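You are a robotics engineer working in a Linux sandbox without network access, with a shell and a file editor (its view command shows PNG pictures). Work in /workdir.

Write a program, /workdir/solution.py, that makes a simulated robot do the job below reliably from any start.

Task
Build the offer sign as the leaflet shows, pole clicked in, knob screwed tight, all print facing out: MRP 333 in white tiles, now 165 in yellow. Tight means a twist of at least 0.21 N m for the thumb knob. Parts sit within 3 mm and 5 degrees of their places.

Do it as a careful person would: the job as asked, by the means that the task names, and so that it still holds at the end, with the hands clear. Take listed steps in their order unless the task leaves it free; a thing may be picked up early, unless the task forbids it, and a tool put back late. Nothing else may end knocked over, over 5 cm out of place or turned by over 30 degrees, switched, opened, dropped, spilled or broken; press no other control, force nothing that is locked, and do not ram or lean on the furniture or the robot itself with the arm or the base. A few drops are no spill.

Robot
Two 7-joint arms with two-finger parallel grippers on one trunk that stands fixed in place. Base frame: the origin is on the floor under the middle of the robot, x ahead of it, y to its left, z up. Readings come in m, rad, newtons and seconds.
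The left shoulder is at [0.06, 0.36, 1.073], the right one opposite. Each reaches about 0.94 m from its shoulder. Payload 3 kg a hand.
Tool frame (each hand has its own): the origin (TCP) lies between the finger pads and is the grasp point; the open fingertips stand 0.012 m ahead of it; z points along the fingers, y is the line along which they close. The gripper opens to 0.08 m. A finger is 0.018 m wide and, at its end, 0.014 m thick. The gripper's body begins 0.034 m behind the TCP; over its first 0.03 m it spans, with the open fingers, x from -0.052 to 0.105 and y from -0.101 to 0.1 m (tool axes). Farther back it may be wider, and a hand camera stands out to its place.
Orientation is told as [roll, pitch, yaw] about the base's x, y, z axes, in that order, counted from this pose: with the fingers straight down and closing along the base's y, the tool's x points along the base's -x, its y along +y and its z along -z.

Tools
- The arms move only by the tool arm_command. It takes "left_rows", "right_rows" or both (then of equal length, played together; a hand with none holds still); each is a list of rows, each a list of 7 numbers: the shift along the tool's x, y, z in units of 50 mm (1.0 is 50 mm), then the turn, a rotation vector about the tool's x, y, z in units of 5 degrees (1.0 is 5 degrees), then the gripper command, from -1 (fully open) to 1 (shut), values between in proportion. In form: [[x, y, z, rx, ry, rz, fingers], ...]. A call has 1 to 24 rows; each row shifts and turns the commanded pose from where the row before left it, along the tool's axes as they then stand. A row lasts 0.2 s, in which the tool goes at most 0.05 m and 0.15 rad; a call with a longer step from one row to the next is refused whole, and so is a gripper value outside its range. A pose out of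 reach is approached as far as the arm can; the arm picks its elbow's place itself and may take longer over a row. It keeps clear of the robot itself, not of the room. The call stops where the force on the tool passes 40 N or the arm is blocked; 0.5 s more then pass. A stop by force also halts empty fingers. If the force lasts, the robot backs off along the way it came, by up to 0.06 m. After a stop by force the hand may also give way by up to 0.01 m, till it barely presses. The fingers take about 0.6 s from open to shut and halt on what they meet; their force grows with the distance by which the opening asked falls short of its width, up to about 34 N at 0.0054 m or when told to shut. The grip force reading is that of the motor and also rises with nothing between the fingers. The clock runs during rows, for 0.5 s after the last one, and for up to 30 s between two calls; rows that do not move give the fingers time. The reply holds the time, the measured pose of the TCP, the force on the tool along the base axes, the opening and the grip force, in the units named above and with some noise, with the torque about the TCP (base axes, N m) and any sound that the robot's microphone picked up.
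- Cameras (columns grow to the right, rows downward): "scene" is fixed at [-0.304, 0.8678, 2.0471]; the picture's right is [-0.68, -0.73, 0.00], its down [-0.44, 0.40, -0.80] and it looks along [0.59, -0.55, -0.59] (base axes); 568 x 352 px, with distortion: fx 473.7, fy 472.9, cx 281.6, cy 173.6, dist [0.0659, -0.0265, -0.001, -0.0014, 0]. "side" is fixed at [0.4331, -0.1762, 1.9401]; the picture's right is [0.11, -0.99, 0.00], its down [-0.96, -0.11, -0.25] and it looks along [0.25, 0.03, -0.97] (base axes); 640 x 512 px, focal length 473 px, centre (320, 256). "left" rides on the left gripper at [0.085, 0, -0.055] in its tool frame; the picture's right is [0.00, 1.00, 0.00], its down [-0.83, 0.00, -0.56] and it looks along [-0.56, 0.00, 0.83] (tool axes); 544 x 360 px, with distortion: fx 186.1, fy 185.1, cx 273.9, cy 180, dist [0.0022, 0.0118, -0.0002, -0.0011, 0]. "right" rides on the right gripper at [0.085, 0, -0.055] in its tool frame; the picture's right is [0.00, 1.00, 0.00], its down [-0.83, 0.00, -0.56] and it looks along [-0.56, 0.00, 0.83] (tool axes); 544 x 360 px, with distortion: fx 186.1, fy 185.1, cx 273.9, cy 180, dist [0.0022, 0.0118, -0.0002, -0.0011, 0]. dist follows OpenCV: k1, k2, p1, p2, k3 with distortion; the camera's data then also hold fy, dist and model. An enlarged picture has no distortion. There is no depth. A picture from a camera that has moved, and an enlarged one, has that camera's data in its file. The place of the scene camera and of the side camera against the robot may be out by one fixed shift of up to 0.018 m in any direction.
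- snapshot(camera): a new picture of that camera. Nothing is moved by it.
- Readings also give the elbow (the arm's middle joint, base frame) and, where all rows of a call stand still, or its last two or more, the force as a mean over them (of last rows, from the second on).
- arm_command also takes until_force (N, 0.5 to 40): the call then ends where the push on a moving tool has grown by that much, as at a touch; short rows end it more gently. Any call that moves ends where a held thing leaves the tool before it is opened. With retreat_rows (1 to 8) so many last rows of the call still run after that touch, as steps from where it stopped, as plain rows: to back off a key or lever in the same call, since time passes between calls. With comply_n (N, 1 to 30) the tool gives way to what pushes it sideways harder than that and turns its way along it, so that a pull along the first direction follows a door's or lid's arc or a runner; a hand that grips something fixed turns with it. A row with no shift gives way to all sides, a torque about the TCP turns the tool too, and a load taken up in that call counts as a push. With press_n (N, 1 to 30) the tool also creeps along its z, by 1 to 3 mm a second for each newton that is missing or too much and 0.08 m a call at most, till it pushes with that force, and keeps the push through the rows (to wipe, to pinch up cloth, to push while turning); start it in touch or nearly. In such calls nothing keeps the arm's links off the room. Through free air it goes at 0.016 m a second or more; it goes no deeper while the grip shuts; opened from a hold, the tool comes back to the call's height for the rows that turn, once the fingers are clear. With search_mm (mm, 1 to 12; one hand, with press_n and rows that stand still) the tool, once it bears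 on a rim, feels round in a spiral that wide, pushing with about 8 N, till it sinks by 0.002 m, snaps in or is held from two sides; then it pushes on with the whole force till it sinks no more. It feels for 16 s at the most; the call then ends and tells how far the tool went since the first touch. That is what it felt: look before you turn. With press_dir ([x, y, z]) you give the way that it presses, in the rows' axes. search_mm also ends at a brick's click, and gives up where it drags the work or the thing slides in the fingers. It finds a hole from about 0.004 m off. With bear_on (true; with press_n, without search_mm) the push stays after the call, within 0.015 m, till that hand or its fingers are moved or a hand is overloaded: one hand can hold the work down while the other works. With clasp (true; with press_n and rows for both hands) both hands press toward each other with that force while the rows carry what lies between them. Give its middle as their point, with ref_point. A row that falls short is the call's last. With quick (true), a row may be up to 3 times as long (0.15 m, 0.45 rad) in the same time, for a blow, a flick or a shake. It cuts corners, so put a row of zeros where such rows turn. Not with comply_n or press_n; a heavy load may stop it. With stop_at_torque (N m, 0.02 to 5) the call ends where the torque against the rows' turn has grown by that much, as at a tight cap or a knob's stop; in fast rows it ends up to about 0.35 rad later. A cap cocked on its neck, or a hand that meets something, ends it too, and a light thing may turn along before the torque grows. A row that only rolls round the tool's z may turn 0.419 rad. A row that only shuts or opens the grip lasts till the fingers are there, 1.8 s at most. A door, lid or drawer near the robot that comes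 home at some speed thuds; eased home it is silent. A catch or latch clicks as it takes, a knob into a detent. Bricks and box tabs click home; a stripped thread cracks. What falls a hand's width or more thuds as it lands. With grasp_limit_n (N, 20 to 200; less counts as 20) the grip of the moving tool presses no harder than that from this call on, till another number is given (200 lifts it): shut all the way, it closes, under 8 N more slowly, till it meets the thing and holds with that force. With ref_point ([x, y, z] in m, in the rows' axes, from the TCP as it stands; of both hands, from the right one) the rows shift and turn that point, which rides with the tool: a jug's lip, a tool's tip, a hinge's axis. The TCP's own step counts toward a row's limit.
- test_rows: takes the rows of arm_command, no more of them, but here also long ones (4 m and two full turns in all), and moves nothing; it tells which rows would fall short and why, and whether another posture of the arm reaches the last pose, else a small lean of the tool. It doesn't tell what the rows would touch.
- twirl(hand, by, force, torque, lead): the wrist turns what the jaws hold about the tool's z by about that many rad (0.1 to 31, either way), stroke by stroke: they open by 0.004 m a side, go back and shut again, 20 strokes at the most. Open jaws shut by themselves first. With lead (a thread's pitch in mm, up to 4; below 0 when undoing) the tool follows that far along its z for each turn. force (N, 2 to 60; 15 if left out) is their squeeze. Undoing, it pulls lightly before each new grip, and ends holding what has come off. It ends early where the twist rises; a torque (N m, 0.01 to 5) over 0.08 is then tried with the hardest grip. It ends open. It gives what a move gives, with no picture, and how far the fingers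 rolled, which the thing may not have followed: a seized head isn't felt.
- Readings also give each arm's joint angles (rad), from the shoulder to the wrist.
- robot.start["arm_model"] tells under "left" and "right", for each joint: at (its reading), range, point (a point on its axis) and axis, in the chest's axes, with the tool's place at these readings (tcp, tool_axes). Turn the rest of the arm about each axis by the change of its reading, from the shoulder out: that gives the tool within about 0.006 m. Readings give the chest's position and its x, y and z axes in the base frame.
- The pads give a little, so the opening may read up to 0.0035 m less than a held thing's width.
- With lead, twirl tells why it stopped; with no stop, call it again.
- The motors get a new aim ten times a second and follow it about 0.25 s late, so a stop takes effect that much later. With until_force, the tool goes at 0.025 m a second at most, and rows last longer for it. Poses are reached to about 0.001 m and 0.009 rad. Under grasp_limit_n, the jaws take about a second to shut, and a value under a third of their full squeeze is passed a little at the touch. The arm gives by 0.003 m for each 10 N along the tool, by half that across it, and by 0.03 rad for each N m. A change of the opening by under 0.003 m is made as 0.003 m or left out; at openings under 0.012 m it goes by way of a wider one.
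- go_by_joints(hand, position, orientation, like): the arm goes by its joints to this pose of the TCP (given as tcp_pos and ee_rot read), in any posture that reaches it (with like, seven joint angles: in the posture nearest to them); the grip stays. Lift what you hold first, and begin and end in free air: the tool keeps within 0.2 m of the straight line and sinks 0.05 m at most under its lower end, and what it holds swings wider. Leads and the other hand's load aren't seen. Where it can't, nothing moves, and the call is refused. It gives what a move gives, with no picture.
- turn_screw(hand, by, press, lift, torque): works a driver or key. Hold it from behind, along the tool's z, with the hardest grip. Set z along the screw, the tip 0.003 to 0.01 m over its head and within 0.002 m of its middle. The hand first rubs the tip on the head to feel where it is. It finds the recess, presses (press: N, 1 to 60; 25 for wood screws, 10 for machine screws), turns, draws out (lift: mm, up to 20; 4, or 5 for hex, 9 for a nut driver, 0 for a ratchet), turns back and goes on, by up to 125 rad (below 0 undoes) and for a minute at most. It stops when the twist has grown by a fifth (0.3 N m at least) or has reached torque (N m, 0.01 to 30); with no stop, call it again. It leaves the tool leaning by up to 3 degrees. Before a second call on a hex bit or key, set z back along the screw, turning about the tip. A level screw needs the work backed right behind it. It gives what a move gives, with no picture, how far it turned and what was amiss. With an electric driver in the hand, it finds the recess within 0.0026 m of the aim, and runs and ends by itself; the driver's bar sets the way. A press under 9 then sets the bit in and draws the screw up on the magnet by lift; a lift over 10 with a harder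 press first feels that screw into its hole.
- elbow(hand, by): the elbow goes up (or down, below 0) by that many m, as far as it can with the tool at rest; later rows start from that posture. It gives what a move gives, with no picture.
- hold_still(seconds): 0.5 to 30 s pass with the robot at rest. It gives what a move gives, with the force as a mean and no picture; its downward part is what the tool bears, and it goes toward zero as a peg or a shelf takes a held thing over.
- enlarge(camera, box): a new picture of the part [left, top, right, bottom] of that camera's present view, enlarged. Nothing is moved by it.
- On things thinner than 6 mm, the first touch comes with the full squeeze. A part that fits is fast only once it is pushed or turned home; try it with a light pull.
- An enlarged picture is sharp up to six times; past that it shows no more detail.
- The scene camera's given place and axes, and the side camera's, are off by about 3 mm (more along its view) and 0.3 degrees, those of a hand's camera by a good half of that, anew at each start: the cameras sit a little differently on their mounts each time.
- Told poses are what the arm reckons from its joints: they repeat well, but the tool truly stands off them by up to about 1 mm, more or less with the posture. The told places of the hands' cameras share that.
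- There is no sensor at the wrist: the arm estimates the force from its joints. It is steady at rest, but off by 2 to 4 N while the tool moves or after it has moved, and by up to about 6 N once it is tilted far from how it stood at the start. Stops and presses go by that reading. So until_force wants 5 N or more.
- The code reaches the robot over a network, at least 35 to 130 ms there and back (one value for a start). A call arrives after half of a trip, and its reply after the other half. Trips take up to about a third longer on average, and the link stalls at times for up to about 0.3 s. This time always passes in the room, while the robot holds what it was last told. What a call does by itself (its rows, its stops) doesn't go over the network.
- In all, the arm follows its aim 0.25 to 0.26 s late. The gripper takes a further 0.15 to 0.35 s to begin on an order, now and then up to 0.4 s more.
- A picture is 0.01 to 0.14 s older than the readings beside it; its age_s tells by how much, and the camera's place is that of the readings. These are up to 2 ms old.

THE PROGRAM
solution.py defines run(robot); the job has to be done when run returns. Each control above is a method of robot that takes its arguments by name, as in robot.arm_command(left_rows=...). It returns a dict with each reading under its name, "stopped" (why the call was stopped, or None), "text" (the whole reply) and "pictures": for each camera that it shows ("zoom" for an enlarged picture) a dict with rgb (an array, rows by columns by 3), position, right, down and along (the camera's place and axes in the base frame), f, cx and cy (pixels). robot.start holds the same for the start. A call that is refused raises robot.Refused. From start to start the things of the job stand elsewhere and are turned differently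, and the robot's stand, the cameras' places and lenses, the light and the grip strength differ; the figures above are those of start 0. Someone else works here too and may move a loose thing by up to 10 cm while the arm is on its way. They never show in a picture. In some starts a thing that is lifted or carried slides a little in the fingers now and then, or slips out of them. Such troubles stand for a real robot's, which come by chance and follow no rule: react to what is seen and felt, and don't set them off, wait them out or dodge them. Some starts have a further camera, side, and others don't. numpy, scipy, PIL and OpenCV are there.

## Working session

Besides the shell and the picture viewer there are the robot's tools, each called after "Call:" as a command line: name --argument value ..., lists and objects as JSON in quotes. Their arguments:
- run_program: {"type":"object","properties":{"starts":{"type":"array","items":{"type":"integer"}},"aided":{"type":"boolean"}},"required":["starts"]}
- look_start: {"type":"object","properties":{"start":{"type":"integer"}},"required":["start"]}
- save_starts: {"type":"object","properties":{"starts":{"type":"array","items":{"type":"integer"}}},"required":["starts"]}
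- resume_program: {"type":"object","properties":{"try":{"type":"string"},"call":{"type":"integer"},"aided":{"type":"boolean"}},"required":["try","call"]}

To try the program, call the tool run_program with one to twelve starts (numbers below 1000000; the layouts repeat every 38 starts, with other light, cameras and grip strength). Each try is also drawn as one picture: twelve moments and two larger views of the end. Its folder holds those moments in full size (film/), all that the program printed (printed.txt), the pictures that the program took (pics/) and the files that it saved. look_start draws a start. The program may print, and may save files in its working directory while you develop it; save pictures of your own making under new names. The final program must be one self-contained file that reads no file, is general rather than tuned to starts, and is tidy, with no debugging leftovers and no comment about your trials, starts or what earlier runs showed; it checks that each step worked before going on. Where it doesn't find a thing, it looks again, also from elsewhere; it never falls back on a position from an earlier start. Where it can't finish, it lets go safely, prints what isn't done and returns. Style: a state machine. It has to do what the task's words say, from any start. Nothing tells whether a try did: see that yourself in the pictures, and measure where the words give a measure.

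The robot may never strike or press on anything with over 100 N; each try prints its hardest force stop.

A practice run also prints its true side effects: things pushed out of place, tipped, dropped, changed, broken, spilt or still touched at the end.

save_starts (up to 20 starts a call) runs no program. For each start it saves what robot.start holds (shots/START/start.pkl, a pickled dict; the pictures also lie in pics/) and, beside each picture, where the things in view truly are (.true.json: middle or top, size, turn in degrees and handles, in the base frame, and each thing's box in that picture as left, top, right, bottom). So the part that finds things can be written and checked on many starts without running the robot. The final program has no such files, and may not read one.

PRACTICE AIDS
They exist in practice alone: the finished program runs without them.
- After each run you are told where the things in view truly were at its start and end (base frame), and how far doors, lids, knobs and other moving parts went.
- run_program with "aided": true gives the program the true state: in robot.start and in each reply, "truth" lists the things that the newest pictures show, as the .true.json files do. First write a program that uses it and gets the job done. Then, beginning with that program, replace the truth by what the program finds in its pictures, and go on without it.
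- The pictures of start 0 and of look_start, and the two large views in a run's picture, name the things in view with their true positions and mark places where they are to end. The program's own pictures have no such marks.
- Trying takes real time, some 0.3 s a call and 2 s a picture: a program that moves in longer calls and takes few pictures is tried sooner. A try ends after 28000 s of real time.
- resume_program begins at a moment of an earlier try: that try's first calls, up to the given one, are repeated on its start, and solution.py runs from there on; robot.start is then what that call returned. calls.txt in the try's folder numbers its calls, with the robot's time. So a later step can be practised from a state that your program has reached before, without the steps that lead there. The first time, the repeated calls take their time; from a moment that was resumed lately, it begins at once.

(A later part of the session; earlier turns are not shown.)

```bash
cd /workdir && cat src/65_grips.py src/70_eyes.py
```

```text
# ---------------------------------------------------------------------------
# Grips, and the choice of an arm, a grip and a stop on the way for moving a part.
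# ---------------------------------------------------------------------------

MOST_LEAN, RELEASE = 61 * DEG, 8 * MM
KNOB_GRASP, KNOB_LOOSE = 21.0, 5.5

# pose: the tool in the part's axes.  short: how far above the end of a seat the part has to be let go.
Grip = namedtuple("Grip", "pose width opening short cost")
# offset: the part's end pose in the axes of the seat's base.
Move = namedtuple("Move", "cost arm part grip seat offset")


def grip(point, spin, lean, width, opening, back=0.0, short=0.0, cost=0.0):
    """With spin 0 the fingers close along the part's x, and the camera and the lean are to its front."""
    pose = at(point) @ turn(EZ, spin * DEG) @ turn(EX, lean * DEG) @ turn(EZ, math.pi / 2) @ DOWN @ at((0, 0, -back))
    return Grip(pose, width * MM, opening * MM, short * MM, cost)


def edge_grips(width, height, opening):
    """A tile in a row is held by the upper ends of its sides, so that the fingers clear its neighbours."""
    grips = []
    for lean in (28, 21, 35, 42, 49):
        sine, cosine = math.sin(lean * DEG), math.cos(lean * DEG)
        tip = max(5.5 * sine + 12 * cosine, 8.9 * sine + 9.3 * cosine)
        point = (0, 2.5 - 12 * sine, height - 8 + tip)
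        grips.append(grip(point, 0, lean, width - 1, opening, short=9.0, cost=(abs(lean - 28) - lean) / 100))
    return grips


def face_grips(point, back=0.0, cost=0.0):
    """A card is pinched by its faces, with the TCP drawn back from the point along the fingers."""
    return [grip(point, spin, lean, 3.5, 16, back, cost=cost + abs(point[0]) / 100)
            for spin in (90, 270) for lean in range(-45, 46, 9)]


def knob_grips():
    """Round its head: from above, from the side of the boss, or with the very tips of the fingers."""
    above = [((0, 0, KNOB_GRASP), lean, 0, 0.0) for lean in (0, 10, 20, 27, 34, 40)]
    aside = [((0, 0, 17), lean, 2.5, 0.2) for lean in (40, 50)]
    below = [((0, 0, 11), lean, 2.5, 0.2) for lean in (130, 140)]
    tips = [((0, 0, 17), lean, 8, 0.8) for lean in (30, 35, 40, 45)]
    return [grip(point, spin, side * lean, 27.2, 46, back, cost=cost)
            for point, lean, back, cost in above + aside + below + tips for spin in TWELFTHS for side in {1, -1}]


GRIPS = {
    FOOT: [grip((0, 0, 40), spin, lean, 25.5, 50) for spin in (0, 90, 270) for lean in range(-30, 31, 10)],
    POLE: [grip((0, 0, 158), spin, lean, 16, 40) for spin in QUARTERS for lean in range(-40, 41, 10)],
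    FRAME: [grip((0, 0, 110), 180, lean, 23.7, 46) for lean in (-17, -9, 0, 10, 20)]
           + [grip((0, 0, 110), 0, lean, 23.7, 46, cost=0.6) for lean in (17, 9, 0, -10, -20)],
    KNOB: knob_grips(),
    YELLOW_TILE: edge_grips(40, 61, 43.2) + face_grips((0, 0, 58), cost=0.5),
    WHITE_TILE: edge_grips(30, 43, 38) + face_grips((0, 0, 42), cost=0.5),
    PLATE: [each for x in (0, 12, -12, 25, -25, -38) for each in face_grips((x, 0, 42))],
    DISC: face_grips((0, 0, 55), back=16),
}


def strain(arm, pose, rise, least_spare=10 * MM):
    """How hard it is for the arm to stand at the pose and to rise from it; infinite if it cannot."""
    if -pose[2, 2] < math.cos(MOST_LEAN) or abs(pose[2, 1]) > 0.12:
        return math.inf
    spare, twist = min(arm.spare_reach(pose), arm.spare_reach(raised(pose, rise))), abs(arm.twist(pose))
    if spare < least_spare or twist > TWIST_RANGE:
        return math.inf
    return 12 * max(0.04 - spare, 0) + max(twist - TWIST_RANGE + 0.3, 0) + 0.3 * math.acos(min(1.0, -pose[2, 2]))


def roomy(world, arm, part, pose, opening):
    """Whether the hand has room round a part at this pose, and on its way there from above."""
    return all(world.room(arm, raised(pose, rise), opening, part) > 0.4 * MM for rise in (0, 0.012, 0.025))


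def takes(arms, part, start):
    """The strain, arm and grip of each way within reach to take a part that stands at the start."""
    ways = [(each.cost + strain(arm, start @ each.pose, part.lift, 4 * MM), arm, each)
            for arm, each in product(arms, GRIPS[part.shape])]
    return [way for way in ways if way[0] < math.inf]


def direct_move(world, arms, part, start, seat, offsets=None):
    """The easiest move from the start into the seat for which the hand has reach and room, or None."""
    moves = []
    for (taking, arm, each), offset in product(takes(arms, part, start), offsets or seat.offsets):
        goal = seat.base.pose @ offset
        cost = taking + strain(arm, goal @ each.pose, seat.entry + 0.012)
        if cost < math.inf:
            moves.append(Move(cost + 0.05 * angle_between(start, goal), arm, part, each, seat, offset))
    cramped = set()
    for move in sorted(moves, key=lambda move: move.cost):
        _, arm, _, each, _, offset = move
        if (arm, id(each)) in cramped or not roomy(world, arm, part, start @ each.pose, each.opening):
            cramped.add((arm, id(each)))
        elif roomy(world, arm, part, raised(seat.goal(offset), each.short) @ each.pose, each.width + RELEASE):
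            return move
    return None


def stops(world, part):
    """Where and how a part can wait to be taken anew: in a free store, or for the knob on the bare table."""
    if part.shape is not KNOB:
        return [(seat, [offset]) for seat in world.stores for offset in seat.offsets
                if seat.shape is part.shape and world.occupant(seat) in (None, part)]
    others = world.bodies(part, world.station)
    spots = world.table_spots(np.arange(0.44, 0.9, 0.04), (-0.07, -0.03, 0.01))
    gaps = np.array([clearance([(KNOB, shift(*spot))], others, 0.07) for spot in spots])
    best = [spots[index] for index in np.argsort(0.2 * spots[:, 0] - gaps)[:3] if gaps[index] > 0.03]
    upright, _, *lying = ways_to_rest(KNOB)
    seats = [world.bare_place(KNOB, shift(*spot) @ rest) for spot in best for rest in (upright, *lying)]
    return [(seat, seat.offsets) for seat in seats]


def first_leg(world, arms, part, start, seat, legs):
    """The first of so many moves that bring the part into the seat, or None."""
    if legs == 1:
        return direct_move(world, arms, part, start, seat)
    if not any(roomy(world, arm, part, start @ each.pose, each.opening) for _, arm, each in takes(arms, part, start)):
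        return None
    for stop, offsets in stops(world, part):
        move = direct_move(world, arms, part, start, stop, offsets)
        if move and first_leg(world, arms, part, stop.goal(move.offset), seat, legs - 1):
            return move
    return None


def next_move(world, arms, parts, seat):
    """The move that brings one of the parts into the seat, or to a stop on the way there, or None."""
    for legs in (1, 2, 3) if seat.shape in CARDS else (1, 2):
        moves = [first_leg(world, arms, part, part.pose, seat, legs) for part in parts]
        if any(moves):
            return min(filter(None, moves), key=lambda move: move.cost)
    return None


def twirl_stand(arms, knob):
    """The arm that best turns a knob whose seat is at this pose, and its upright pose for that."""
    pose = shift(*knob[:3, 3]) @ at((0, 0, KNOB_LOOSE + KNOB_GRASP)) @ DOWN
    arm = max(arms, key=lambda arm: arm.spare_reach(pose))
    return arm, nudged(pose, rotation=-arm.twist(pose) * EZ)


def foot_pulls(world, arms):
    """The free level shifts of the foot after which a hand can turn the knob, the best first."""
    foot, pulls = world.foot, []
    others = world.bodies(world.station, *world.family(foot))
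    for pull in product(np.arange(0, -0.13, -0.008), (0, 0.02, -0.02), [0.0]):
        way = [(FOOT, nudged(foot.pose, np.array(pull) * share)) for share in (0.25, 0.5, 0.75, 1)]
        end, length = way[-1][1], float(np.linalg.norm(pull))
        overhang = max(TABLE_FRONT * MM - carry(invert(world.station.pose) @ end, FOOT.corners)[:, 1].min(), 0)
        if not length or overhang < 0.02 and clearance(way, others, 0.01) > 0.007:
            knob = end @ at(POLE_IN_FOOT) @ at(FRAME_ON_POLE) @ at(KNOB_ON_FRAME)
            bother = 13 * length + 0.2 * bool(length) + 4 * abs(pull[1]) + 30 * overhang
            pulls.append((strain(*twirl_stand(arms, knob), 0.006) + bother, pull))
    return [np.array(pull) for cost, pull in sorted(pulls) if cost < math.inf]


# ---------------------------------------------------------------------------
# Looking: where to stand, how to find a thing, and how to measure it.
# ---------------------------------------------------------------------------

HINT = 0.16
SURVEY_STANDS = [(0.52, 0.25), (0.47, 0.36), (0.5, 0.17)]
# How far a thing may stand off its believed pose: mm along, and degrees about, the base axes.
SWAY = {FOOT: ((4, 4, 0.5), (0, 0, 2)), POLE: ((4, 4, 0.7), (0.7, 0.7, 2)), FRAME: ((4, 4, 3), (2, 2, 2)),
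        KNOB: ((4, 4, 0.6), (0, 0, 4)), RACK: ((4, 4, 0.5), (0, 0, 1.5)), HOLDER: ((4, 4, 0.5), (0, 0, 1.5)),
        **{shape: ((3, 3, 1), (1, 1, 1.5)) for shape in CARDS}}


def sway(shape, share=1.0):
    return freedoms(np.eye(4), *SWAY[shape]) * share


def shows(thing, match):
    """Whether a match is good enough.  The large parts have many faint edges."""
    return match.score > (0.28 if thing.shape.size > 0.1 else 0.42)


class Eyes:
    """Keeps the world up to date with what the hands' cameras see."""

    def __init__(self, world, arms):
        self.world, self.arms = world, arms

    def park(self, arm):
        if distance(arm.pose, arm.rest) > 0.02:
            arm.go(*self.world.route(arm, arm.rest))

    def travel(self, arm, goal):
        """Takes an arm to a pose, with the other one out of the way."""
        for other in self.arms:
            if other is not arm:
                self.park(other)
        arm.go(*self.world.route(arm, goal))

    def stand_over(self, points, span, slant=32, yaw=0, floor=0.0, hidden=()):
        """Brings a camera to where it shows the points well, with the hand above the floor.  Gives its arm."""
        world, stands = self.world, []
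        target, bodies = (points.min(axis=0) + points.max(axis=0)) / 2, world.bodies(*hidden)
        for arm, extra, more_slant, more_yaw in product(
                self.arms, (0, 0.06, 0.12), (0, -12, 12, 24), (0, 25, -25, 50, -50)):
            pose = arm.viewpoint(target, span + extra, (slant + more_slant) * DEG, (yaw + more_yaw) * DEG)
            if arm.reaches(pose, 0.015) and world.lowest(arm, pose) > floor:
                eye = arm.camera(pose)[:3, 3]
                covered = np.any([shape.hides(place, eye, points) for shape, place in bodies], axis=0).mean()
                cost = (2 * covered + 4 * extra + abs(more_slant) / 100 + abs(more_yaw) / 200
                        + 0.4 * distance(arm.pose, pose) + 0.5 * bool(world.load_of(arm)))
                stands.append((cost, arm, pose))
        for _, arm, pose in sorted(stands, key=lambda stand: stand[0]):
            if world.room(arm, pose, max(arm.gap, arm.opening)) > SAFE_GAP - MM:
                self.travel(arm, pose)
                return arm
        raise Setback("no camera can be brought there")

    def watcher(self, thing):
        """An arm whose camera shows a thing from close by; if need be, one is brought there."""
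        world, corners = self.world, thing.corners
        for arm in self.arms:
            if np.linalg.norm(arm.camera()[:3, 3] - thing.middle) < 0.11 + 1.5 * thing.shape.size and arm.faces(corners):
                return arm
        return self.stand_over(corners, 0.14 + thing.shape.size, 45, hidden=[thing])

    def measure(self, thing, views, freedom):
        """Fits a thing's pose to the views; gives whether it showed in them."""
        world = self.world
        parts = world.family(thing) if thing is world.rack else [thing]
        match = fit(world.whole(thing) if parts[1:] else thing.shape, thing.pose, views, freedom, world.bodies(*parts))
        if shows(thing, match):
            thing.pose = match.pose
        return shows(thing, match)

    def require(self, thing, views, freedom):
        """Measures a thing.  If it does not show, it or what it sits in has to be looked for."""
        if self.measure(thing, views, freedom):
            thing.misses = 0
            return
        thing.misses += 1
        if thing.misses % 2 == 0 and thing.seat:
            thing.lose()
        thing.root.sure = False
        raise Setback(f"the {thing.name} is not where it was")

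    def observe(self, arm, thing, share=1.0):
        self.require(thing, [arm.look_at(thing.corners)], sway(thing.shape, share))

    def observe_load(self, arm, view):
        """Measures how a part sits between the fingers.  It is taken to have slid only where that shows clearly."""
        part, tool = self.world.load_of(arm), arm.pose
        fit_from = partial(fit, part.shape, views=[view], others=self.world.bodies(part), pivot=tool[:3, 3])
        held = fit_from(part.pose, freedom=freedoms(tool, (0.8, 0.6, 0.8), (0.6, 1.2, 0.6)))
        slid = max((fit_from(tool @ turn(EY, angle * DEG) @ part.offset, freedom=freedoms(tool, (7, 0.7, 7), (0.7, 4, 0.7)))
                    for angle in range(-21, 22, 7)), key=lambda match: match.score)
        match = slid if slid.score > held.score + 0.04 else held
        if not shows(part, match):
            raise Setback(f"the {part.name} does not show in the hand")
        part.pose = match.pose

    def find(self, thing, spots, views):
        """The best match round the spots for a thing with all that sits in it."""
        world = self.world
        levels = (TABLE_TOP,) if thing in (world.rack, world.holder, world.foot) else (TABLE_TOP, HOLDER_TOP, FOOT_TOP)
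        return find(world.whole(thing), ways_to_rest(thing.shape, thing.handled), [spot[:2] for spot in spots], views,
                    world.bodies(*world.family(thing)), levels)

    def survey(self):
        """Finds the rack, by it the station, and roughly the other large things."""
        world = self.world
        for x, y in SURVEY_STANDS:
            views = []
            for arm in self.arms:
                arm.go(shift(x, arm.handedness * y, 1.17) @ turn(EY, -15 * DEG) @ DOWN)
                views += [arm.look_at([(ahead, arm.handedness * (y + aside), 0.93) for ahead in (0.55, 0.9)
                                       for aside in band], 0) for band in ((-0.3, 0.03), (-0.03, 0.3))]
            rack = self.find(world.rack, list(product(np.arange(0.5, 0.9, CELL), np.arange(0, 0.56, CELL))), views)
            if rack.score > 1.5 * HINT:
                break
        else:
            raise Setback("the tile rack is nowhere to be seen")
        world.station.pose = world.rack.pose = rack.pose
        spots = world.table_spots(np.arange(0.2, 0.93, CELL), np.arange(-0.06, 0.27, CELL))
        for thing in (world.holder, world.foot, world.frame):
            match = self.find(thing, spots, views)
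            if match.score > HINT:
                thing.pose = match.pose

    def glimpse(self, thing, target, slant, yaw):
        """Looks from afar round a point of the table, and gives the best match."""
        world = self.world
        whole, floor = world.whole(thing), self.floor_over(thing)
        for arm in self.arms:
            if world.lowest(arm, arm.pose) < floor:
                arm.go(*world.route(arm, arm.within_reach(raised(arm.pose, floor - world.lowest(arm, arm.pose)))))
        spots = np.array([(target[0] + x, target[1] + y, HOLDER_TOP) for x, y in product((-CELL, 0, CELL), repeat=2)])
        arm = self.stand_over(spots + 0.015 * EZ, 0.27, slant, yaw, floor, world.family(thing))
        return self.find(thing, spots, [arm.look_at(np.vstack([spots, spots + whole.size * EZ]), 0.03 + whole.size / 3)])

    def floor_over(self, thing):
        """A height above which a hand cannot touch the thing, wherever it stands."""
        return FOOT_TOP + self.world.whole(thing).corners[:, 2].max() + 0.012

    def confirm(self, thing, pose, slant, yaw):
        """Looks closely at where a thing seems to be.  Gives whether it is there."""
        world = self.world
        family, whole = world.family(thing), world.whole(thing)
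        corners = carry(pose, whole.corners)
        arm = self.stand_over(corners, 0.13 + 0.7 * whole.size, slant, yaw, self.floor_over(thing), family)
        match = self.find(thing, [carry(pose, thing.shape.middle)], [arm.look_at(corners, 0.025)])
        if match.score > HINT:
            view = arm.look_at(carry(match.pose, whole.corners))
            match = fit(whole, match.pose, [view], sway(thing.shape), world.bodies(*family))
        if shows(thing, match):
            thing.pose, thing.sure = match.pose, True
        return thing.sure

    def look_for(self, thing, target, slant, yaw):
        """Gives whether a thing is found round a point.  If it is gone from where it just was, it is near."""
        for _ in range(2):
            match = self.glimpse(thing, target, slant, yaw)
            if match.score > HINT and self.confirm(thing, match.pose, slant, yaw):
                return True
            if match.score < 2 * HINT:
                break
            target = carry(match.pose, thing.shape.middle)
        return False

    def look_in(self, part, seat):
        """Gives whether a part that was lost sits in this seat."""
        world = self.world
        with world.supposing():
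            part.attach(seat.base, seat.offsets[0], seat)
            view = self.watcher(part).look_at(part.corners, 0.015)
            there = self.measure(part, [view], freedoms(move=(2, 2, 6), rotation=(2, 2, 2)))
            offset = part.offset
        if there:
            part.attach(seat.base, offset, seat)
        return there

    def hunt(self, thing, most=None):
        """Looks for a thing round where it was, and then all over the table, from several sides."""
        world = self.world
        hint = thing.middle if thing.known else carry(world.station.pose, (0.7, 0.05, 0))
        table = sorted(world.table_spots(np.arange(-0.18, 0.95, 0.22), (-0.02, 0.18)),
                       key=lambda spot: np.linalg.norm(spot - hint))
        sides = ((30, 0), (10, 0), (26, 45), (26, -45))
        looks = [(hint, *side) for side in sides if thing.known]
        looks += [(spot, *side) for spots in (table[:5], table[5:]) for side in sides for spot in spots]
        return any(self.look_for(thing, *look) for look in looks[:most])

    def read_tiles(self, slant):
        """Reads the digits of the tiles in the rack."""
        world = self.world
        tiles = [tile for tile in world.tiles if tile.base is world.rack]
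        arm = self.stand_over(np.vstack([tile.corners for tile in tiles]), 0.22, slant, hidden=world.family(world.rack))
        for shape in TILES:
            row = [tile for tile in tiles if tile.shape is shape]
            view = arm.look_at(np.vstack([tile.corners for tile in row]))
            for tile in row:
                if self.measure(tile, [view], sway(shape, 0.6)):
                    tile.digit = read_digit(shape, tile.pose, view) or tile.digit
```

```bash
cd /workdir && cat src/90_job.py dev/trace.py
```

```text
# ---------------------------------------------------------------------------
# The job: a state machine.  Each state does one thing and gives the next one.
# ---------------------------------------------------------------------------

NOW_PRICE, MRP = "165", "333"
SETBACKS_PER_STEP = 8
FACE_OUT = 4 * DEG

Step = namedtuple("Step", "name seat digit")


class Job:
    def __init__(self, robot):
        self.world = world = World()
        self.arms = [Arm(robot, "left"), Arm(robot, "right")]
        self.eyes = Eyes(world, self.arms)
        self.steps = [
            Step("pole clicked into the foot", Seat(world.foot, POLE, at(POLE_IN_FOOT), 36.0, QUARTERS), None),
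            Step("frame on the pole", Seat(world.pole, FRAME, at(FRAME_ON_POLE), 57.2, tip=SLEEVE_MOUTH), None),
            Step("knob screwed tight", Seat(world.frame, KNOB, at(KNOB_ON_FRAME), 7.6, TWELFTHS), None),
            *[Step(f"yellow {digit} in the now row", Seat(world.frame, YELLOW_TILE, at(place), SLOT_DEPTH), digit)
              for digit, place in zip(NOW_PRICE, YELLOW_SLOTS)],
            *[Step(f"white {digit} in the MRP row", Seat(world.frame, WHITE_TILE, at(place), SLOT_DEPTH), digit)
              for digit, place in zip(MRP, WHITE_SLOTS)],
            Step("name plate in the frame", Seat(world.frame, PLATE, at(PLATE_SLOT), SLOT_DEPTH), None),
            Step("disc in the frame", Seat(world.frame, DISC, at(DISC_SLOT), SLOT_DEPTH), None)]
        self.step = self.move = self.pull = self.taken_at = self.taken_from = None
        self.foot_placed = self.knob_sought = False
        self.setbacks, self.misfits = Counter(), Counter()

    def run(self):
        state = self.calibrate
        while state:
            try:
                state = state()
            except Setback as setback:
                print(f"Setback: {setback}.")
                state = self.after_setback(state)
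        undone = [step.name for step in self.steps if not self.done(step)]
        print("Not done: " + "; ".join(undone) + "." if undone else "The sign is built.")

    def after_setback(self, state):
        if state == self.finish:
            return None
        if state == self.give_up:
            return self.finish
        self.setbacks[self.step] += 1
        return self.give_up if self.setbacks[self.step] > SETBACKS_PER_STEP + 2 else self.recover

    def done(self, step):
        part = self.world.occupant(step.seat)
        return bool(part and part.fast)

    def candidates(self, step):
        """The parts that may go into a step's seat."""
        taken = [other.seat for other in self.steps if other is not step]
        return [thing for thing in self.world.things
                if thing.shape is step.seat.shape and thing.digit == step.digit and thing.seat not in taken]

    # Getting ready

    def calibrate(self):
        for arm in self.arms:
            for _ in range(4):
                if arm.calibrate():
                    break
                arm.go(nudged(arm.aim, (-0.04, 0.03 * arm.handedness, 0.01)))
        return self.choose

    def choose(self):
        """Decides what comes next."""
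        world = self.world
        if not world.station.known:
            return self.survey
        self.step = next((step for step in self.steps if not self.done(step)), None)
        parts = self.candidates(self.step) if self.step else []
        for thing in (world.rack, world.holder, world.foot, world.frame, *parts):
            if not thing.root.sure:
                return partial(self.search, thing.root)
        if any(world.load_of(arm) for arm in self.arms):
            return self.carry
        if self.step is None:
            return self.inspect
        if world.occupant(self.step.seat):
            return self.secure
        if not parts:
            return self.read_tiles
        if not self.foot_placed:
            return self.plan_pull
        self.move = next_move(world, self.arms, parts, self.step.seat)
        if not self.move:
            parts[0].root.sure = False
            raise Setback(f"no hand can bring the {parts[0].name} to its place")
        return self.approach

    def survey(self):
        self.eyes.survey()
        return self.choose

    def search(self, thing):
        world = self.world
        first_sight = thing is world.rack and not any(tile.digit for tile in world.tiles)
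        seats = (self.move.seat, self.taken_from) if self.move and thing is self.move.part else ()
        if any(self.eyes.look_in(thing, seat) for seat in seats
               if seat and seat.base is not world.station and not world.occupant(seat)):
            return self.choose
        if not self.eyes.hunt(thing):
            print(f"The {thing.name} is nowhere to be seen.")
            return self.give_up
        if first_sight:
            world.station.pose = world.rack.pose
            return self.read_tiles
        return self.choose

    def read_tiles(self):
        for slant in (42, 54, 32):
            self.eyes.read_tiles(slant)
            if all(tile.digit for tile in self.world.tiles):
                break
        if not all(self.candidates(step) or self.done(step) for step in self.steps):
            self.world.rack.sure = False
            raise Setback("a digit is missing from the rack")
        return self.choose

    def plan_pull(self):
        """Draws the foot nearer, if the hands could not build the sign where it stands."""
        world, foot = self.world, self.world.foot
        if not self.knob_sought:
            self.knob_sought = True
            self.eyes.hunt(world.knob, 10)
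        trials = []
        for pull in foot_pulls(world, self.arms)[:16]:
            move = direct_move(world, self.arms, foot, foot.pose, world.bare_place(FOOT, nudged(foot.pose, pull)))
            if move or not pull.any():
                trials.append((self.rehearse(pull), pull, move))
                if trials[-1][0] == 0:
                    break
        if not trials:
            raise Setback("the foot cannot be brought within reach")
        _, self.pull, self.move = min(trials, key=lambda trial: trial[0])
        self.foot_placed = not self.pull.any()
        return self.choose if self.foot_placed else self.approach

    def rehearse(self, pull):
        """How many steps could not be planned once the foot is pulled so far."""
        world, failures = self.world, 0
        with world.supposing():
            world.foot.pose = nudged(world.foot.pose, pull)
            for step in self.steps:
                while not world.occupant(step.seat):
                    parts = self.candidates(step)
                    move = next_move(world, self.arms, parts, step.seat) if parts[0].known else None
                    if move:
                        world.set_in(move.part, move.seat, move.offset)
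                    else:
                        failures += parts[0].known
                        world.set_in(parts[0], step.seat, step.seat.offsets[0])
        return failures

    # Moving a part

    def approach(self):
        """Comes over the part and measures it from ever nearer."""
        _, arm, part, each, _, _ = self.move
        self.eyes.travel(arm, arm.within_reach(raised(part.pose @ each.pose, 0.06), 0.01))
        arm.set_opening(each.opening)
        self.eyes.observe(arm, part)
        if part.digit and read_digit(part.shape, part.pose, arm.look_at(part.corners)) not in (part.digit, None):
            part.root.sure = False
            raise Setback(f"the {part.name} bears another digit")
        arm.go(arm.within_reach(raised(part.pose @ each.pose, 0.018), 0.003), stride=0.015)
        self.eyes.observe(arm, part, 0.5)
        return self.grasp

    def grasp(self):
        _, arm, part, each, _, _ = self.move
        target = part.pose @ each.pose
        arm.settle(raised(target, 0.012))
        if arm.creep(target[:3, 3] - arm.pose[:3, 3], 8):
            if distance(arm.pose, target) > 3 * MM:
                part.root.sure = False
                raise Setback(f"the fingers met something over the {part.name}")
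            arm.creep(MM * EZ)
        arm.set_opening(0.0)
        if not self.holds(arm, each):
            part.root.sure = False
            raise Setback(f"the fingers did not close on the {part.name}")
        if part is self.world.foot:
            return self.drag
        self.taken_at, self.taken_from, part.handled = arm.pose, part.seat, True
        lift, miss = part.lift, (invert(arm.pose) @ target)[:3, 3]
        part.attach(arm, shift(miss[0], 0, miss[2]) @ invert(each.pose))
        arm.heard = []
        if arm.creep(lift * EZ, 30, stride=0.006):
            raise Setback(f"the {part.name} did not come free")
        return self.carry

    @staticmethod
    def holds(arm, each):
        return abs(arm.gap - each.width) < min(2.5 * MM, each.width / 2)

    def drag(self):
        arm, foot = self.move.arm, self.world.foot
        start = arm.pose
        arm.creep(self.pull + 5 * MM * unit(self.pull), 30, stride=0.006)
        foot.pose = nudged(foot.pose, (arm.pose - start)[:3, 3] * (1, 1, 0))
        arm.set_opening(self.move.grip.opening)
        arm.creep(0.05 * EZ, stride=0.02)
        self.eyes.observe(arm, foot, 1.5)
        self.foot_placed = distance(foot.pose, self.move.seat.goal(self.move.offset)) < 4 * MM
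        return self.choose

    def tool_goal(self, height):
        """The pose of the tool that holds the part so far above the end of its seat."""
        move = self.move
        return raised(move.seat.goal(move.offset), height) @ invert(move.part.offset)

    def carry(self):
        _, arm, part, each, seat, _ = self.move
        self.eyes.travel(arm, arm.within_reach(self.tool_goal(seat.entry + 0.015), 0.003))
        if not self.holds(arm, each):
            raise Setback(f"the {part.name} has left the fingers")
        return self.align

    def align(self):
        """Measures the seat and the part in the hand, and brings the one right over the other."""
        _, arm, part, _, seat, offset = self.move
        base, view = seat.base, arm.look_at(part.corners, 0.01)
        self.eyes.observe_load(arm, view)
        if base is not self.world.station:
            points = carry(base.pose, base.shape.points)
            near = points[np.linalg.norm(points - carry(seat.goal(offset), seat.tip + seat.entry * EZ), axis=1) < 0.11]
            self.eyes.require(base, [view, arm.look_at(near)], sway(base.shape, 0.6))
        goal = self.tool_goal(seat.entry + 0.004)
        arm.go(goal, stride=0.008)
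        arm.settle(goal, carry(part.offset, seat.tip))
        return self.insert

    def height(self):
        """How far the held part is above the end of its seat."""
        move = self.move
        return carry(move.part.pose, move.seat.tip)[2] - carry(move.seat.goal(move.offset), move.seat.tip)[2]

    def insert(self):
        """Lowers the part into its seat; if it lands on the rim, it feels its way in."""
        _, arm, part, each, seat, _ = self.move
        end = KNOB_LOOSE * MM if seat.base is self.world.frame and part.shape is KNOB else each.short
        enough = end + (1.4 if part.shape is KNOB else 2.5) * MM
        beyond = 0.0 if each.short else 4 * MM
        arm.creep((end - beyond - self.height()) * EZ, 7 if part.shape in (KNOB, *TILES) else 12, stride=0.0025)
        if self.height() > enough and seat.entry:
            arm.press(9, search_mm=4)
            reached = self.height()
            arm.ease()
            if reached > enough:
                raise Setback(f"the {part.name} did not go in")
        return self.click if seat.base is self.world.foot else self.release

    def click(self):
        """Presses the pole until its catch is heard."""
        arm = self.move.arm
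        for extra in (4, 7, 9, 9):
            if not arm.heard:
                arm.press(30)
            if not arm.heard:
                arm.creep(-0.008 * EZ, extra, stride=0.001)
            arm.ease()
        if not arm.heard:
            raise Setback("the pole did not click")
        return self.release

    def release(self):
        _, arm, part, each, seat, offset = self.move
        arm.set_opening(each.width + RELEASE)
        self.world.set_in(part, seat, offset)
        arm.go(arm.within_reach(raised(arm.aim, 0.028), 0.003), stride=0.012)
        return self.secure if seat is self.step.seat else self.choose

    # Making a part fast

    def secure(self):
        """Chooses how to make the part in the seat fast.  One that keeps sitting badly is put in anew."""
        seat = self.step.seat
        part = self.world.occupant(seat)
        if part.shape is KNOB:
            return self.tighten
        if self.misfits[seat] >= 2:
            self.misfits[seat] = 0
            self.move = next_move(self.world, self.arms, [part], seat)
            if self.move:
                return self.approach
        return self.press_home if part.shape in TILES or part.shape in CARDS and self.misfits[seat] else self.verify

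    def tighten(self):
        """Runs the knob down with a light grip, then tightens it with a firm one."""
        world, seat = self.world, self.step.seat
        knob = world.occupant(seat)
        arm, stand = twirl_stand(self.arms, seat.goal(knob.offset))
        self.eyes.travel(arm, arm.within_reach(raised(stand, 0.03), 0.006))
        arm.set_opening(0.046)
        view = arm.look_at(knob.corners, 0.02)
        self.eyes.require(world.frame, [view, arm.look_at(world.frame.corners)], sway(FRAME, 0.6))
        knob.offset = raised(seat.offsets[0], KNOB_LOOSE * MM / 2)
        self.eyes.require(knob, [view], freedoms(move=(1, 1, 4)))
        stand = nudged(stand, carry(knob.pose, (0, 0, KNOB_GRASP * MM)) - stand[:3, 3])
        arm.settle(raised(stand, 0.012))
        if arm.creep(stand[:3, 3] - arm.pose[:3, 3], 8):
            raise Setback("the fingers met something over the knob")
        for _ in range(3):
            if arm.twirl(20, 15, 0.3):
                break
        stops_felt = 0
        for _ in range(6):
            stops_felt += arm.twirl(0.8, 60, 0.4)
            if stops_felt == 2:
                break
        arm.set_opening(0.046)
        arm.go(arm.within_reach(raised(arm.aim, 0.028), 0.003), stride=0.012)
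        if stops_felt < 2:
            raise Setback("the knob did not come tight")
        return self.verify

    def press_home(self):
        """Pushes a card to the end of its slot with the shut fingertips."""
        part, arm, each = self.world.occupant(self.step.seat), self.move.arm, self.move.grip
        hover = raised(part.pose @ each.pose, each.short + 0.028)
        if distance(arm.pose, hover) > 0.02:
            self.eyes.travel(arm, arm.within_reach(hover, 0.003))
        arm.set_opening(0.0)
        tips = carry(arm.pose, finger_shape(0).corners)
        tip = tips[tips[:, 2] < tips[:, 2].min() + 0.3 * MM].mean(axis=0)
        top = carry(part.pose, (0, 0, part.shape.corners[:, 2].max()))
        arm.go(nudged(arm.aim, top + 0.014 * EZ - tip), stride=0.008)
        arm.creep(-0.018 * EZ, 12, stride=0.003)
        arm.go(arm.within_reach(raised(arm.aim, 0.028), 0.003), stride=0.012)
        arm.set_opening(each.opening)
        return self.verify

    def verify(self):
        """Looks whether the part sits home."""
        part = self.world.occupant(self.step.seat)
        self.check(self.eyes.watcher(part), part)
        return self.choose

    def check(self, arm, part):
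        seat, part.fast = part.seat, False
        part.offset = home = min(seat.offsets, key=lambda offset: angle_between(offset, part.offset))
        self.eyes.require(part, [arm.look_at(part.corners, 0.015)], freedoms(move=(1.5, 1.5, 3), rotation=(1.5, 1.5, 1)))
        aside, above, angle = seat.misfit(part.pose)
        if aside > 2.5 * MM or above > 2.5 * MM or angle > FACE_OUT:
            self.misfits[seat] += 1
            raise Setback(f"the {part.name} does not sit home")
        part.offset, part.fast = home, True

    def inspect(self):
        """Looks the finished sign over from the front."""
        world = self.world
        sign = world.family(world.frame.root)
        arm = self.eyes.stand_over(np.vstack([thing.corners for thing in sign[2:]]), 0.24, 50, hidden=sign)
        self.eyes.observe(arm, world.frame)
        for self.step in self.steps[3:]:
            self.check(arm, world.occupant(self.step.seat))
        return self.finish

    # Setbacks and the end

    def recover(self):
        """Takes stock of the hands and draws them up, clear of the work."""
        world = self.world
        for arm in self.arms:
            arm.read(arm.call("hold_still", seconds=0.5))
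            arm.aim, part = arm.pose, world.load_of(arm)
            if part and not self.holds(arm, self.move.grip):
                part.lose()
            if not world.load_of(arm) and arm.opening == 0 and arm.gap > 1.5 * MM:
                arm.set_opening(min(arm.gap + RELEASE, FULL_OPENING))
            for _ in range(6):
                if world.room(arm, arm.pose, arm.gap) > 8 * MM or arm.creep(0.012 * EZ, 20, stride=0.006):
                    break
        return self.give_up if self.setbacks[self.step] > SETBACKS_PER_STEP else self.choose

    def give_up(self):
        """Sets down what a hand still holds."""
        for arm in self.arms:
            part = self.world.load_of(arm)
            if part:
                self.eyes.travel(arm, raised(self.taken_at, 0.05))
                arm.creep(-0.06 * EZ, 7)
                arm.set_opening(min(arm.gap + RELEASE, FULL_OPENING))
                part.lose()
                arm.creep(0.04 * EZ, 20, stride=0.01)
        return self.finish

    def finish(self):
        for arm in self.arms:
            self.eyes.park(arm)


def run(robot):
    Job(robot).run()
import time as _time, pickle as _pickle
from PIL import Image
np.set_printoptions(precision=1,suppress=True,linewidth=200)
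_log=open('log.txt','w'); _S={'calls':0,'truth':[],'time':0,'n':0,'t0':_time.time()}
def log(*a): print(*a,file=_log,flush=True)
def ps(T): return '[%.1f %.1f %.1f] h%.1f t%.1f'%(*T[:3,3]/MM,heading_of(T)/DEG,tilt_of(T)/DEG)
def snap(name,views,items,gain=1.5):
    ims=[]
    for view in views:
        im=np.clip(view.rgb*float(gain),0,255).astype(np.uint8).copy()
        for shape,pose in items:
            p,t=shape.outline(pose,view.eye); s=view.sees(p,items)
            for u in view.project(p[s])[0]: cv2.circle(im,(int(round(u[0]*16)),int(round(u[1]*16))),10,(255,60,255),-1,cv2.LINE_AA,4)
        ims.append(cv2.resize(im,(544,358)) if im.shape[:2]!=(358,544) else im)
    _S['n']+=1; f=f'o{_S["n"]:03d}_{name.replace(" ","_")}.jpg'; Image.fromarray(np.hstack(ims)).save(f,quality=85); return f[:4]
_call=Arm.call
def call(self,control,**k):
    _S['calls']+=1; r=_call(self,control,**k); _S['time']=r.get('time',_S['time'])
    if r.get('truth'): _S['truth']=r['truth']
    extra=[l for l in r.get('text','').split('\n') if l.startswith(('heard','stopped','fingers rolled'))]
    _S['text']=[l for l in r.get('text','').split('\n') if not l.startswith(('left_','right_','time','chest'))]
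    if 'left_joint angles' in r: _S['q']={h:r[h+'_joint angles'] for h in('left','right')}
    extra=[l.replace('the force on the tool changed by as much as was asked','touch')[:60] for l in extra]
    if extra: log('      ',self.side,control,'#%d'%_S['calls'],extra,r.get(self.side+'_wrist_force'),r.get(self.side+'_finger_gap'))
    return r
Arm.call=call
def truth_error(thing,pose):
    key={'foot':'sign foot','pole':'sign pole','frame':'sign frame','knob':'thumb knob','disc':'offer disc','tile rack':'tile holder','parts holder':'sign parts holder'}.get(thing.name,thing.name).split()
    m=carry(pose,thing.shape.middle); c=[t for t in _S['truth'] if all(k in t['name'] for k in key) and 'centre' in t]
    if not c: return ''
    t=min(c,key=lambda t:np.linalg.norm(m-t['centre'])); return ' err %s h%.0f tilt%s'%((m-t['centre'])/MM,wrapped(heading_of(pose)-(t.get('yaw',0)+90)*DEG)/DEG,t.get('tilt'))
_fit=fit
def fit(*a,**k):
    _S['fit']=_fit(*a,**k); _S.setdefault('scores',[]).append(_S['fit'].score); return _S['fit']
_measure=Eyes.measure
def measure(self,thing,views,freedom):
    before=thing.pose; ok=_measure(self,thing,views,freedom); m=_S['fit']
    f=snap(thing.name,views,[(thing.shape,m.pose)])
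    log('     ',f,'fit',thing.name,'%.2f'%m.score,'moved',(carry(m.pose,thing.shape.middle)-carry(before,thing.shape.middle))/MM,'%.1fdeg'%(angle_between(before,m.pose)/DEG),truth_error(thing,m.pose),'' if ok else 'FAILED'); return ok
Eyes.measure=measure
_observe_load=Eyes.observe_load
def observe_load(self,arm,view):
    thing=self.world.load_of(arm); before=thing.pose; _S['scores']=[]
    try: _observe_load(self,arm,view)
    finally:
        f=snap('held '+thing.name,[view],[thing.body]); sc=_S['scores']
        log('     ',f,'held',thing.name,'%.2f/%.2f'%(sc[0],max(sc[1:])),'moved',(thing.middle-carry(before,thing.shape.middle))/MM,'%.1fdeg'%(angle_between(before,thing.pose)/DEG),truth_error(thing,thing.pose))
Eyes.observe_load=observe_load
_press=Arm.press
def press(self,force,**k):
    z=self.pose[:3,3].copy(); _press(self,force,**k); log('      press',force,k,(self.pose[:3,3]-z)/MM,_S['text'])
Arm.press=press
_go=Arm.go
def go(self,*goals,**k):
    try: _go(self,*goals,**k)
    except Setback:
        g=goals[-1]; log('      go failed',self.side,g[:3,3]/MM,'miss',(self.pose[:3,3]-g[:3,3])/MM,'%.1fdeg'%(angle_between(self.pose,g)/DEG),'spare %.0f twist %.0f swing'%(self.spare_reach(g)/MM,self.twist(g)/DEG),swing_of(g)/DEG,'q',np.round(_S['q'][self.side],2).tolist()); raise
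Arm.go=go
_find=Eyes.find
def find_(self,thing,spots,views):
    t0=_time.time(); m=_find(self,thing,spots,views)
    if thing.shape in(KNOB,*CARDS,POLE):
        _S['nf']=_S.get('nf',0)+1; w=self.world
        _pickle.dump({'name':thing.name,'spots':spots,'views':[(v.rgb,v.camera,v.focal,v.centre+.5,v.white,v.blockers[0][1]) for v in views],'others':[(t.name,t.pose) for t in w.things if t.known and t not in w.family(thing)],'truth':_S['truth']},open('find%02d.pkl'%_S['nf'],'wb'))
    if m.pose is None: log('      find',thing.name,'nothing'); return m
    f=snap('find '+thing.name,views[-2:],[(self.world.whole(thing),m.pose)])
    log('     ',f,'find',thing.name,'%.2f'%m.score,ps(m.pose),truth_error(thing,m.pose),'%.0fs'%(_time.time()-t0)); return m
Eyes.find=find_
_look_for=Eyes.look_for
def look_for(self,thing,*a):
    ok=_look_for(self,thing,*a)
    if ok or _S['fit'].score>.25: log('      look_for',thing.name,ok,'%.2f'%_S['fit'].score,truth_error(thing,_S['fit'].pose))
    return ok
Eyes.look_for=look_for
def _traced(name):
    inner=getattr(Job,name)
    def outer(self,*a):
        note=''
        if name=='approach':
            m=self.move; z=(m.part.pose@m.grip.pose)[:3,2]; note='%s %s %s lean %.0f cost %.2f -> %s'%(m.arm.side,m.part.name,m.part.digit or '',math.degrees(math.acos(min(1,-z[2]))),m.cost,m.seat.base.name)
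        if name=='search': note=a[0].name
        if name=='drag': note=self.pull/MM
        if name not in('choose','secure'): log('#%d %.0fs/%.0fs'%(_S['calls'],_S['time'],_time.time()-_S['t0']),name,note)
        if name=='choose':
            _S['saves']=_S.get('saves',{}); _S['saves'][_S['calls']]=1; save(self,'state%04d.pkl'%_S['calls'])
        try: r=inner(self,*a)
        except Setback as e: log('   SETBACK',e,'height %.1f'%(self.height()/MM) if name=='insert' else ''); raise
        if name=='grasp': log('      gap %.1f'%(self.move.arm.gap/MM))
        if name=='insert': log('      height %.1f'%(self.height()/MM),self.move.arm.force)
        if name=='verify': p=self.world.occupant(self.step.seat); a,b,c=p.seat.misfit(_S['fit'].pose); log('      misfit %.1f %.1f %.1f'%(a/MM,b/MM,c/DEG))
        return r
    outer.__name__=name; setattr(Job,name,outer)
for _n in 'calibrate choose survey search read_tiles plan_pull approach grasp drag carry align insert click release secure tighten press_home verify inspect recover give_up finish'.split():
    if hasattr(Job,_n): _traced(_n)
def save(job,f):
    w=job.world; seats=w.stores+[s.seat for s in job.steps]
    if any(w.load_of(a) for a in job.arms): return
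    _pickle.dump({'things':[dict(vars(t),shape=None,base=w.things.index(t.base) if t.base else None,seat=seats.index(t.seat) if t.seat else None) for t in w.things],
      'arms':[{k:v for k,v in vars(a).items() if k!='robot'} for a in job.arms],'job':{k:getattr(job,k) for k in('foot_placed','knob_sought')}},open(f,'wb'))
def resume(robot,start,f,call):
    robot.start=_pickle.load(open(f'/workdir/shots/{start%38}/start.pkl','rb')); job=Job(robot); d=_pickle.load(open(f,'rb')); w=job.world; seats=w.stores+[s.seat for s in job.steps]
    for t,v in zip(w.things,d['things']): vars(t).update(v,shape=t.shape,base=None if v['base'] is None else w.things[v['base']],seat=None if v['seat'] is None else seats[v['seat']])
    for a,v in zip(job.arms,d['arms']): vars(a).update(v)
    vars(job).update(d['job']); job.calibrate=job.choose; _S['calls']=call; return job
```

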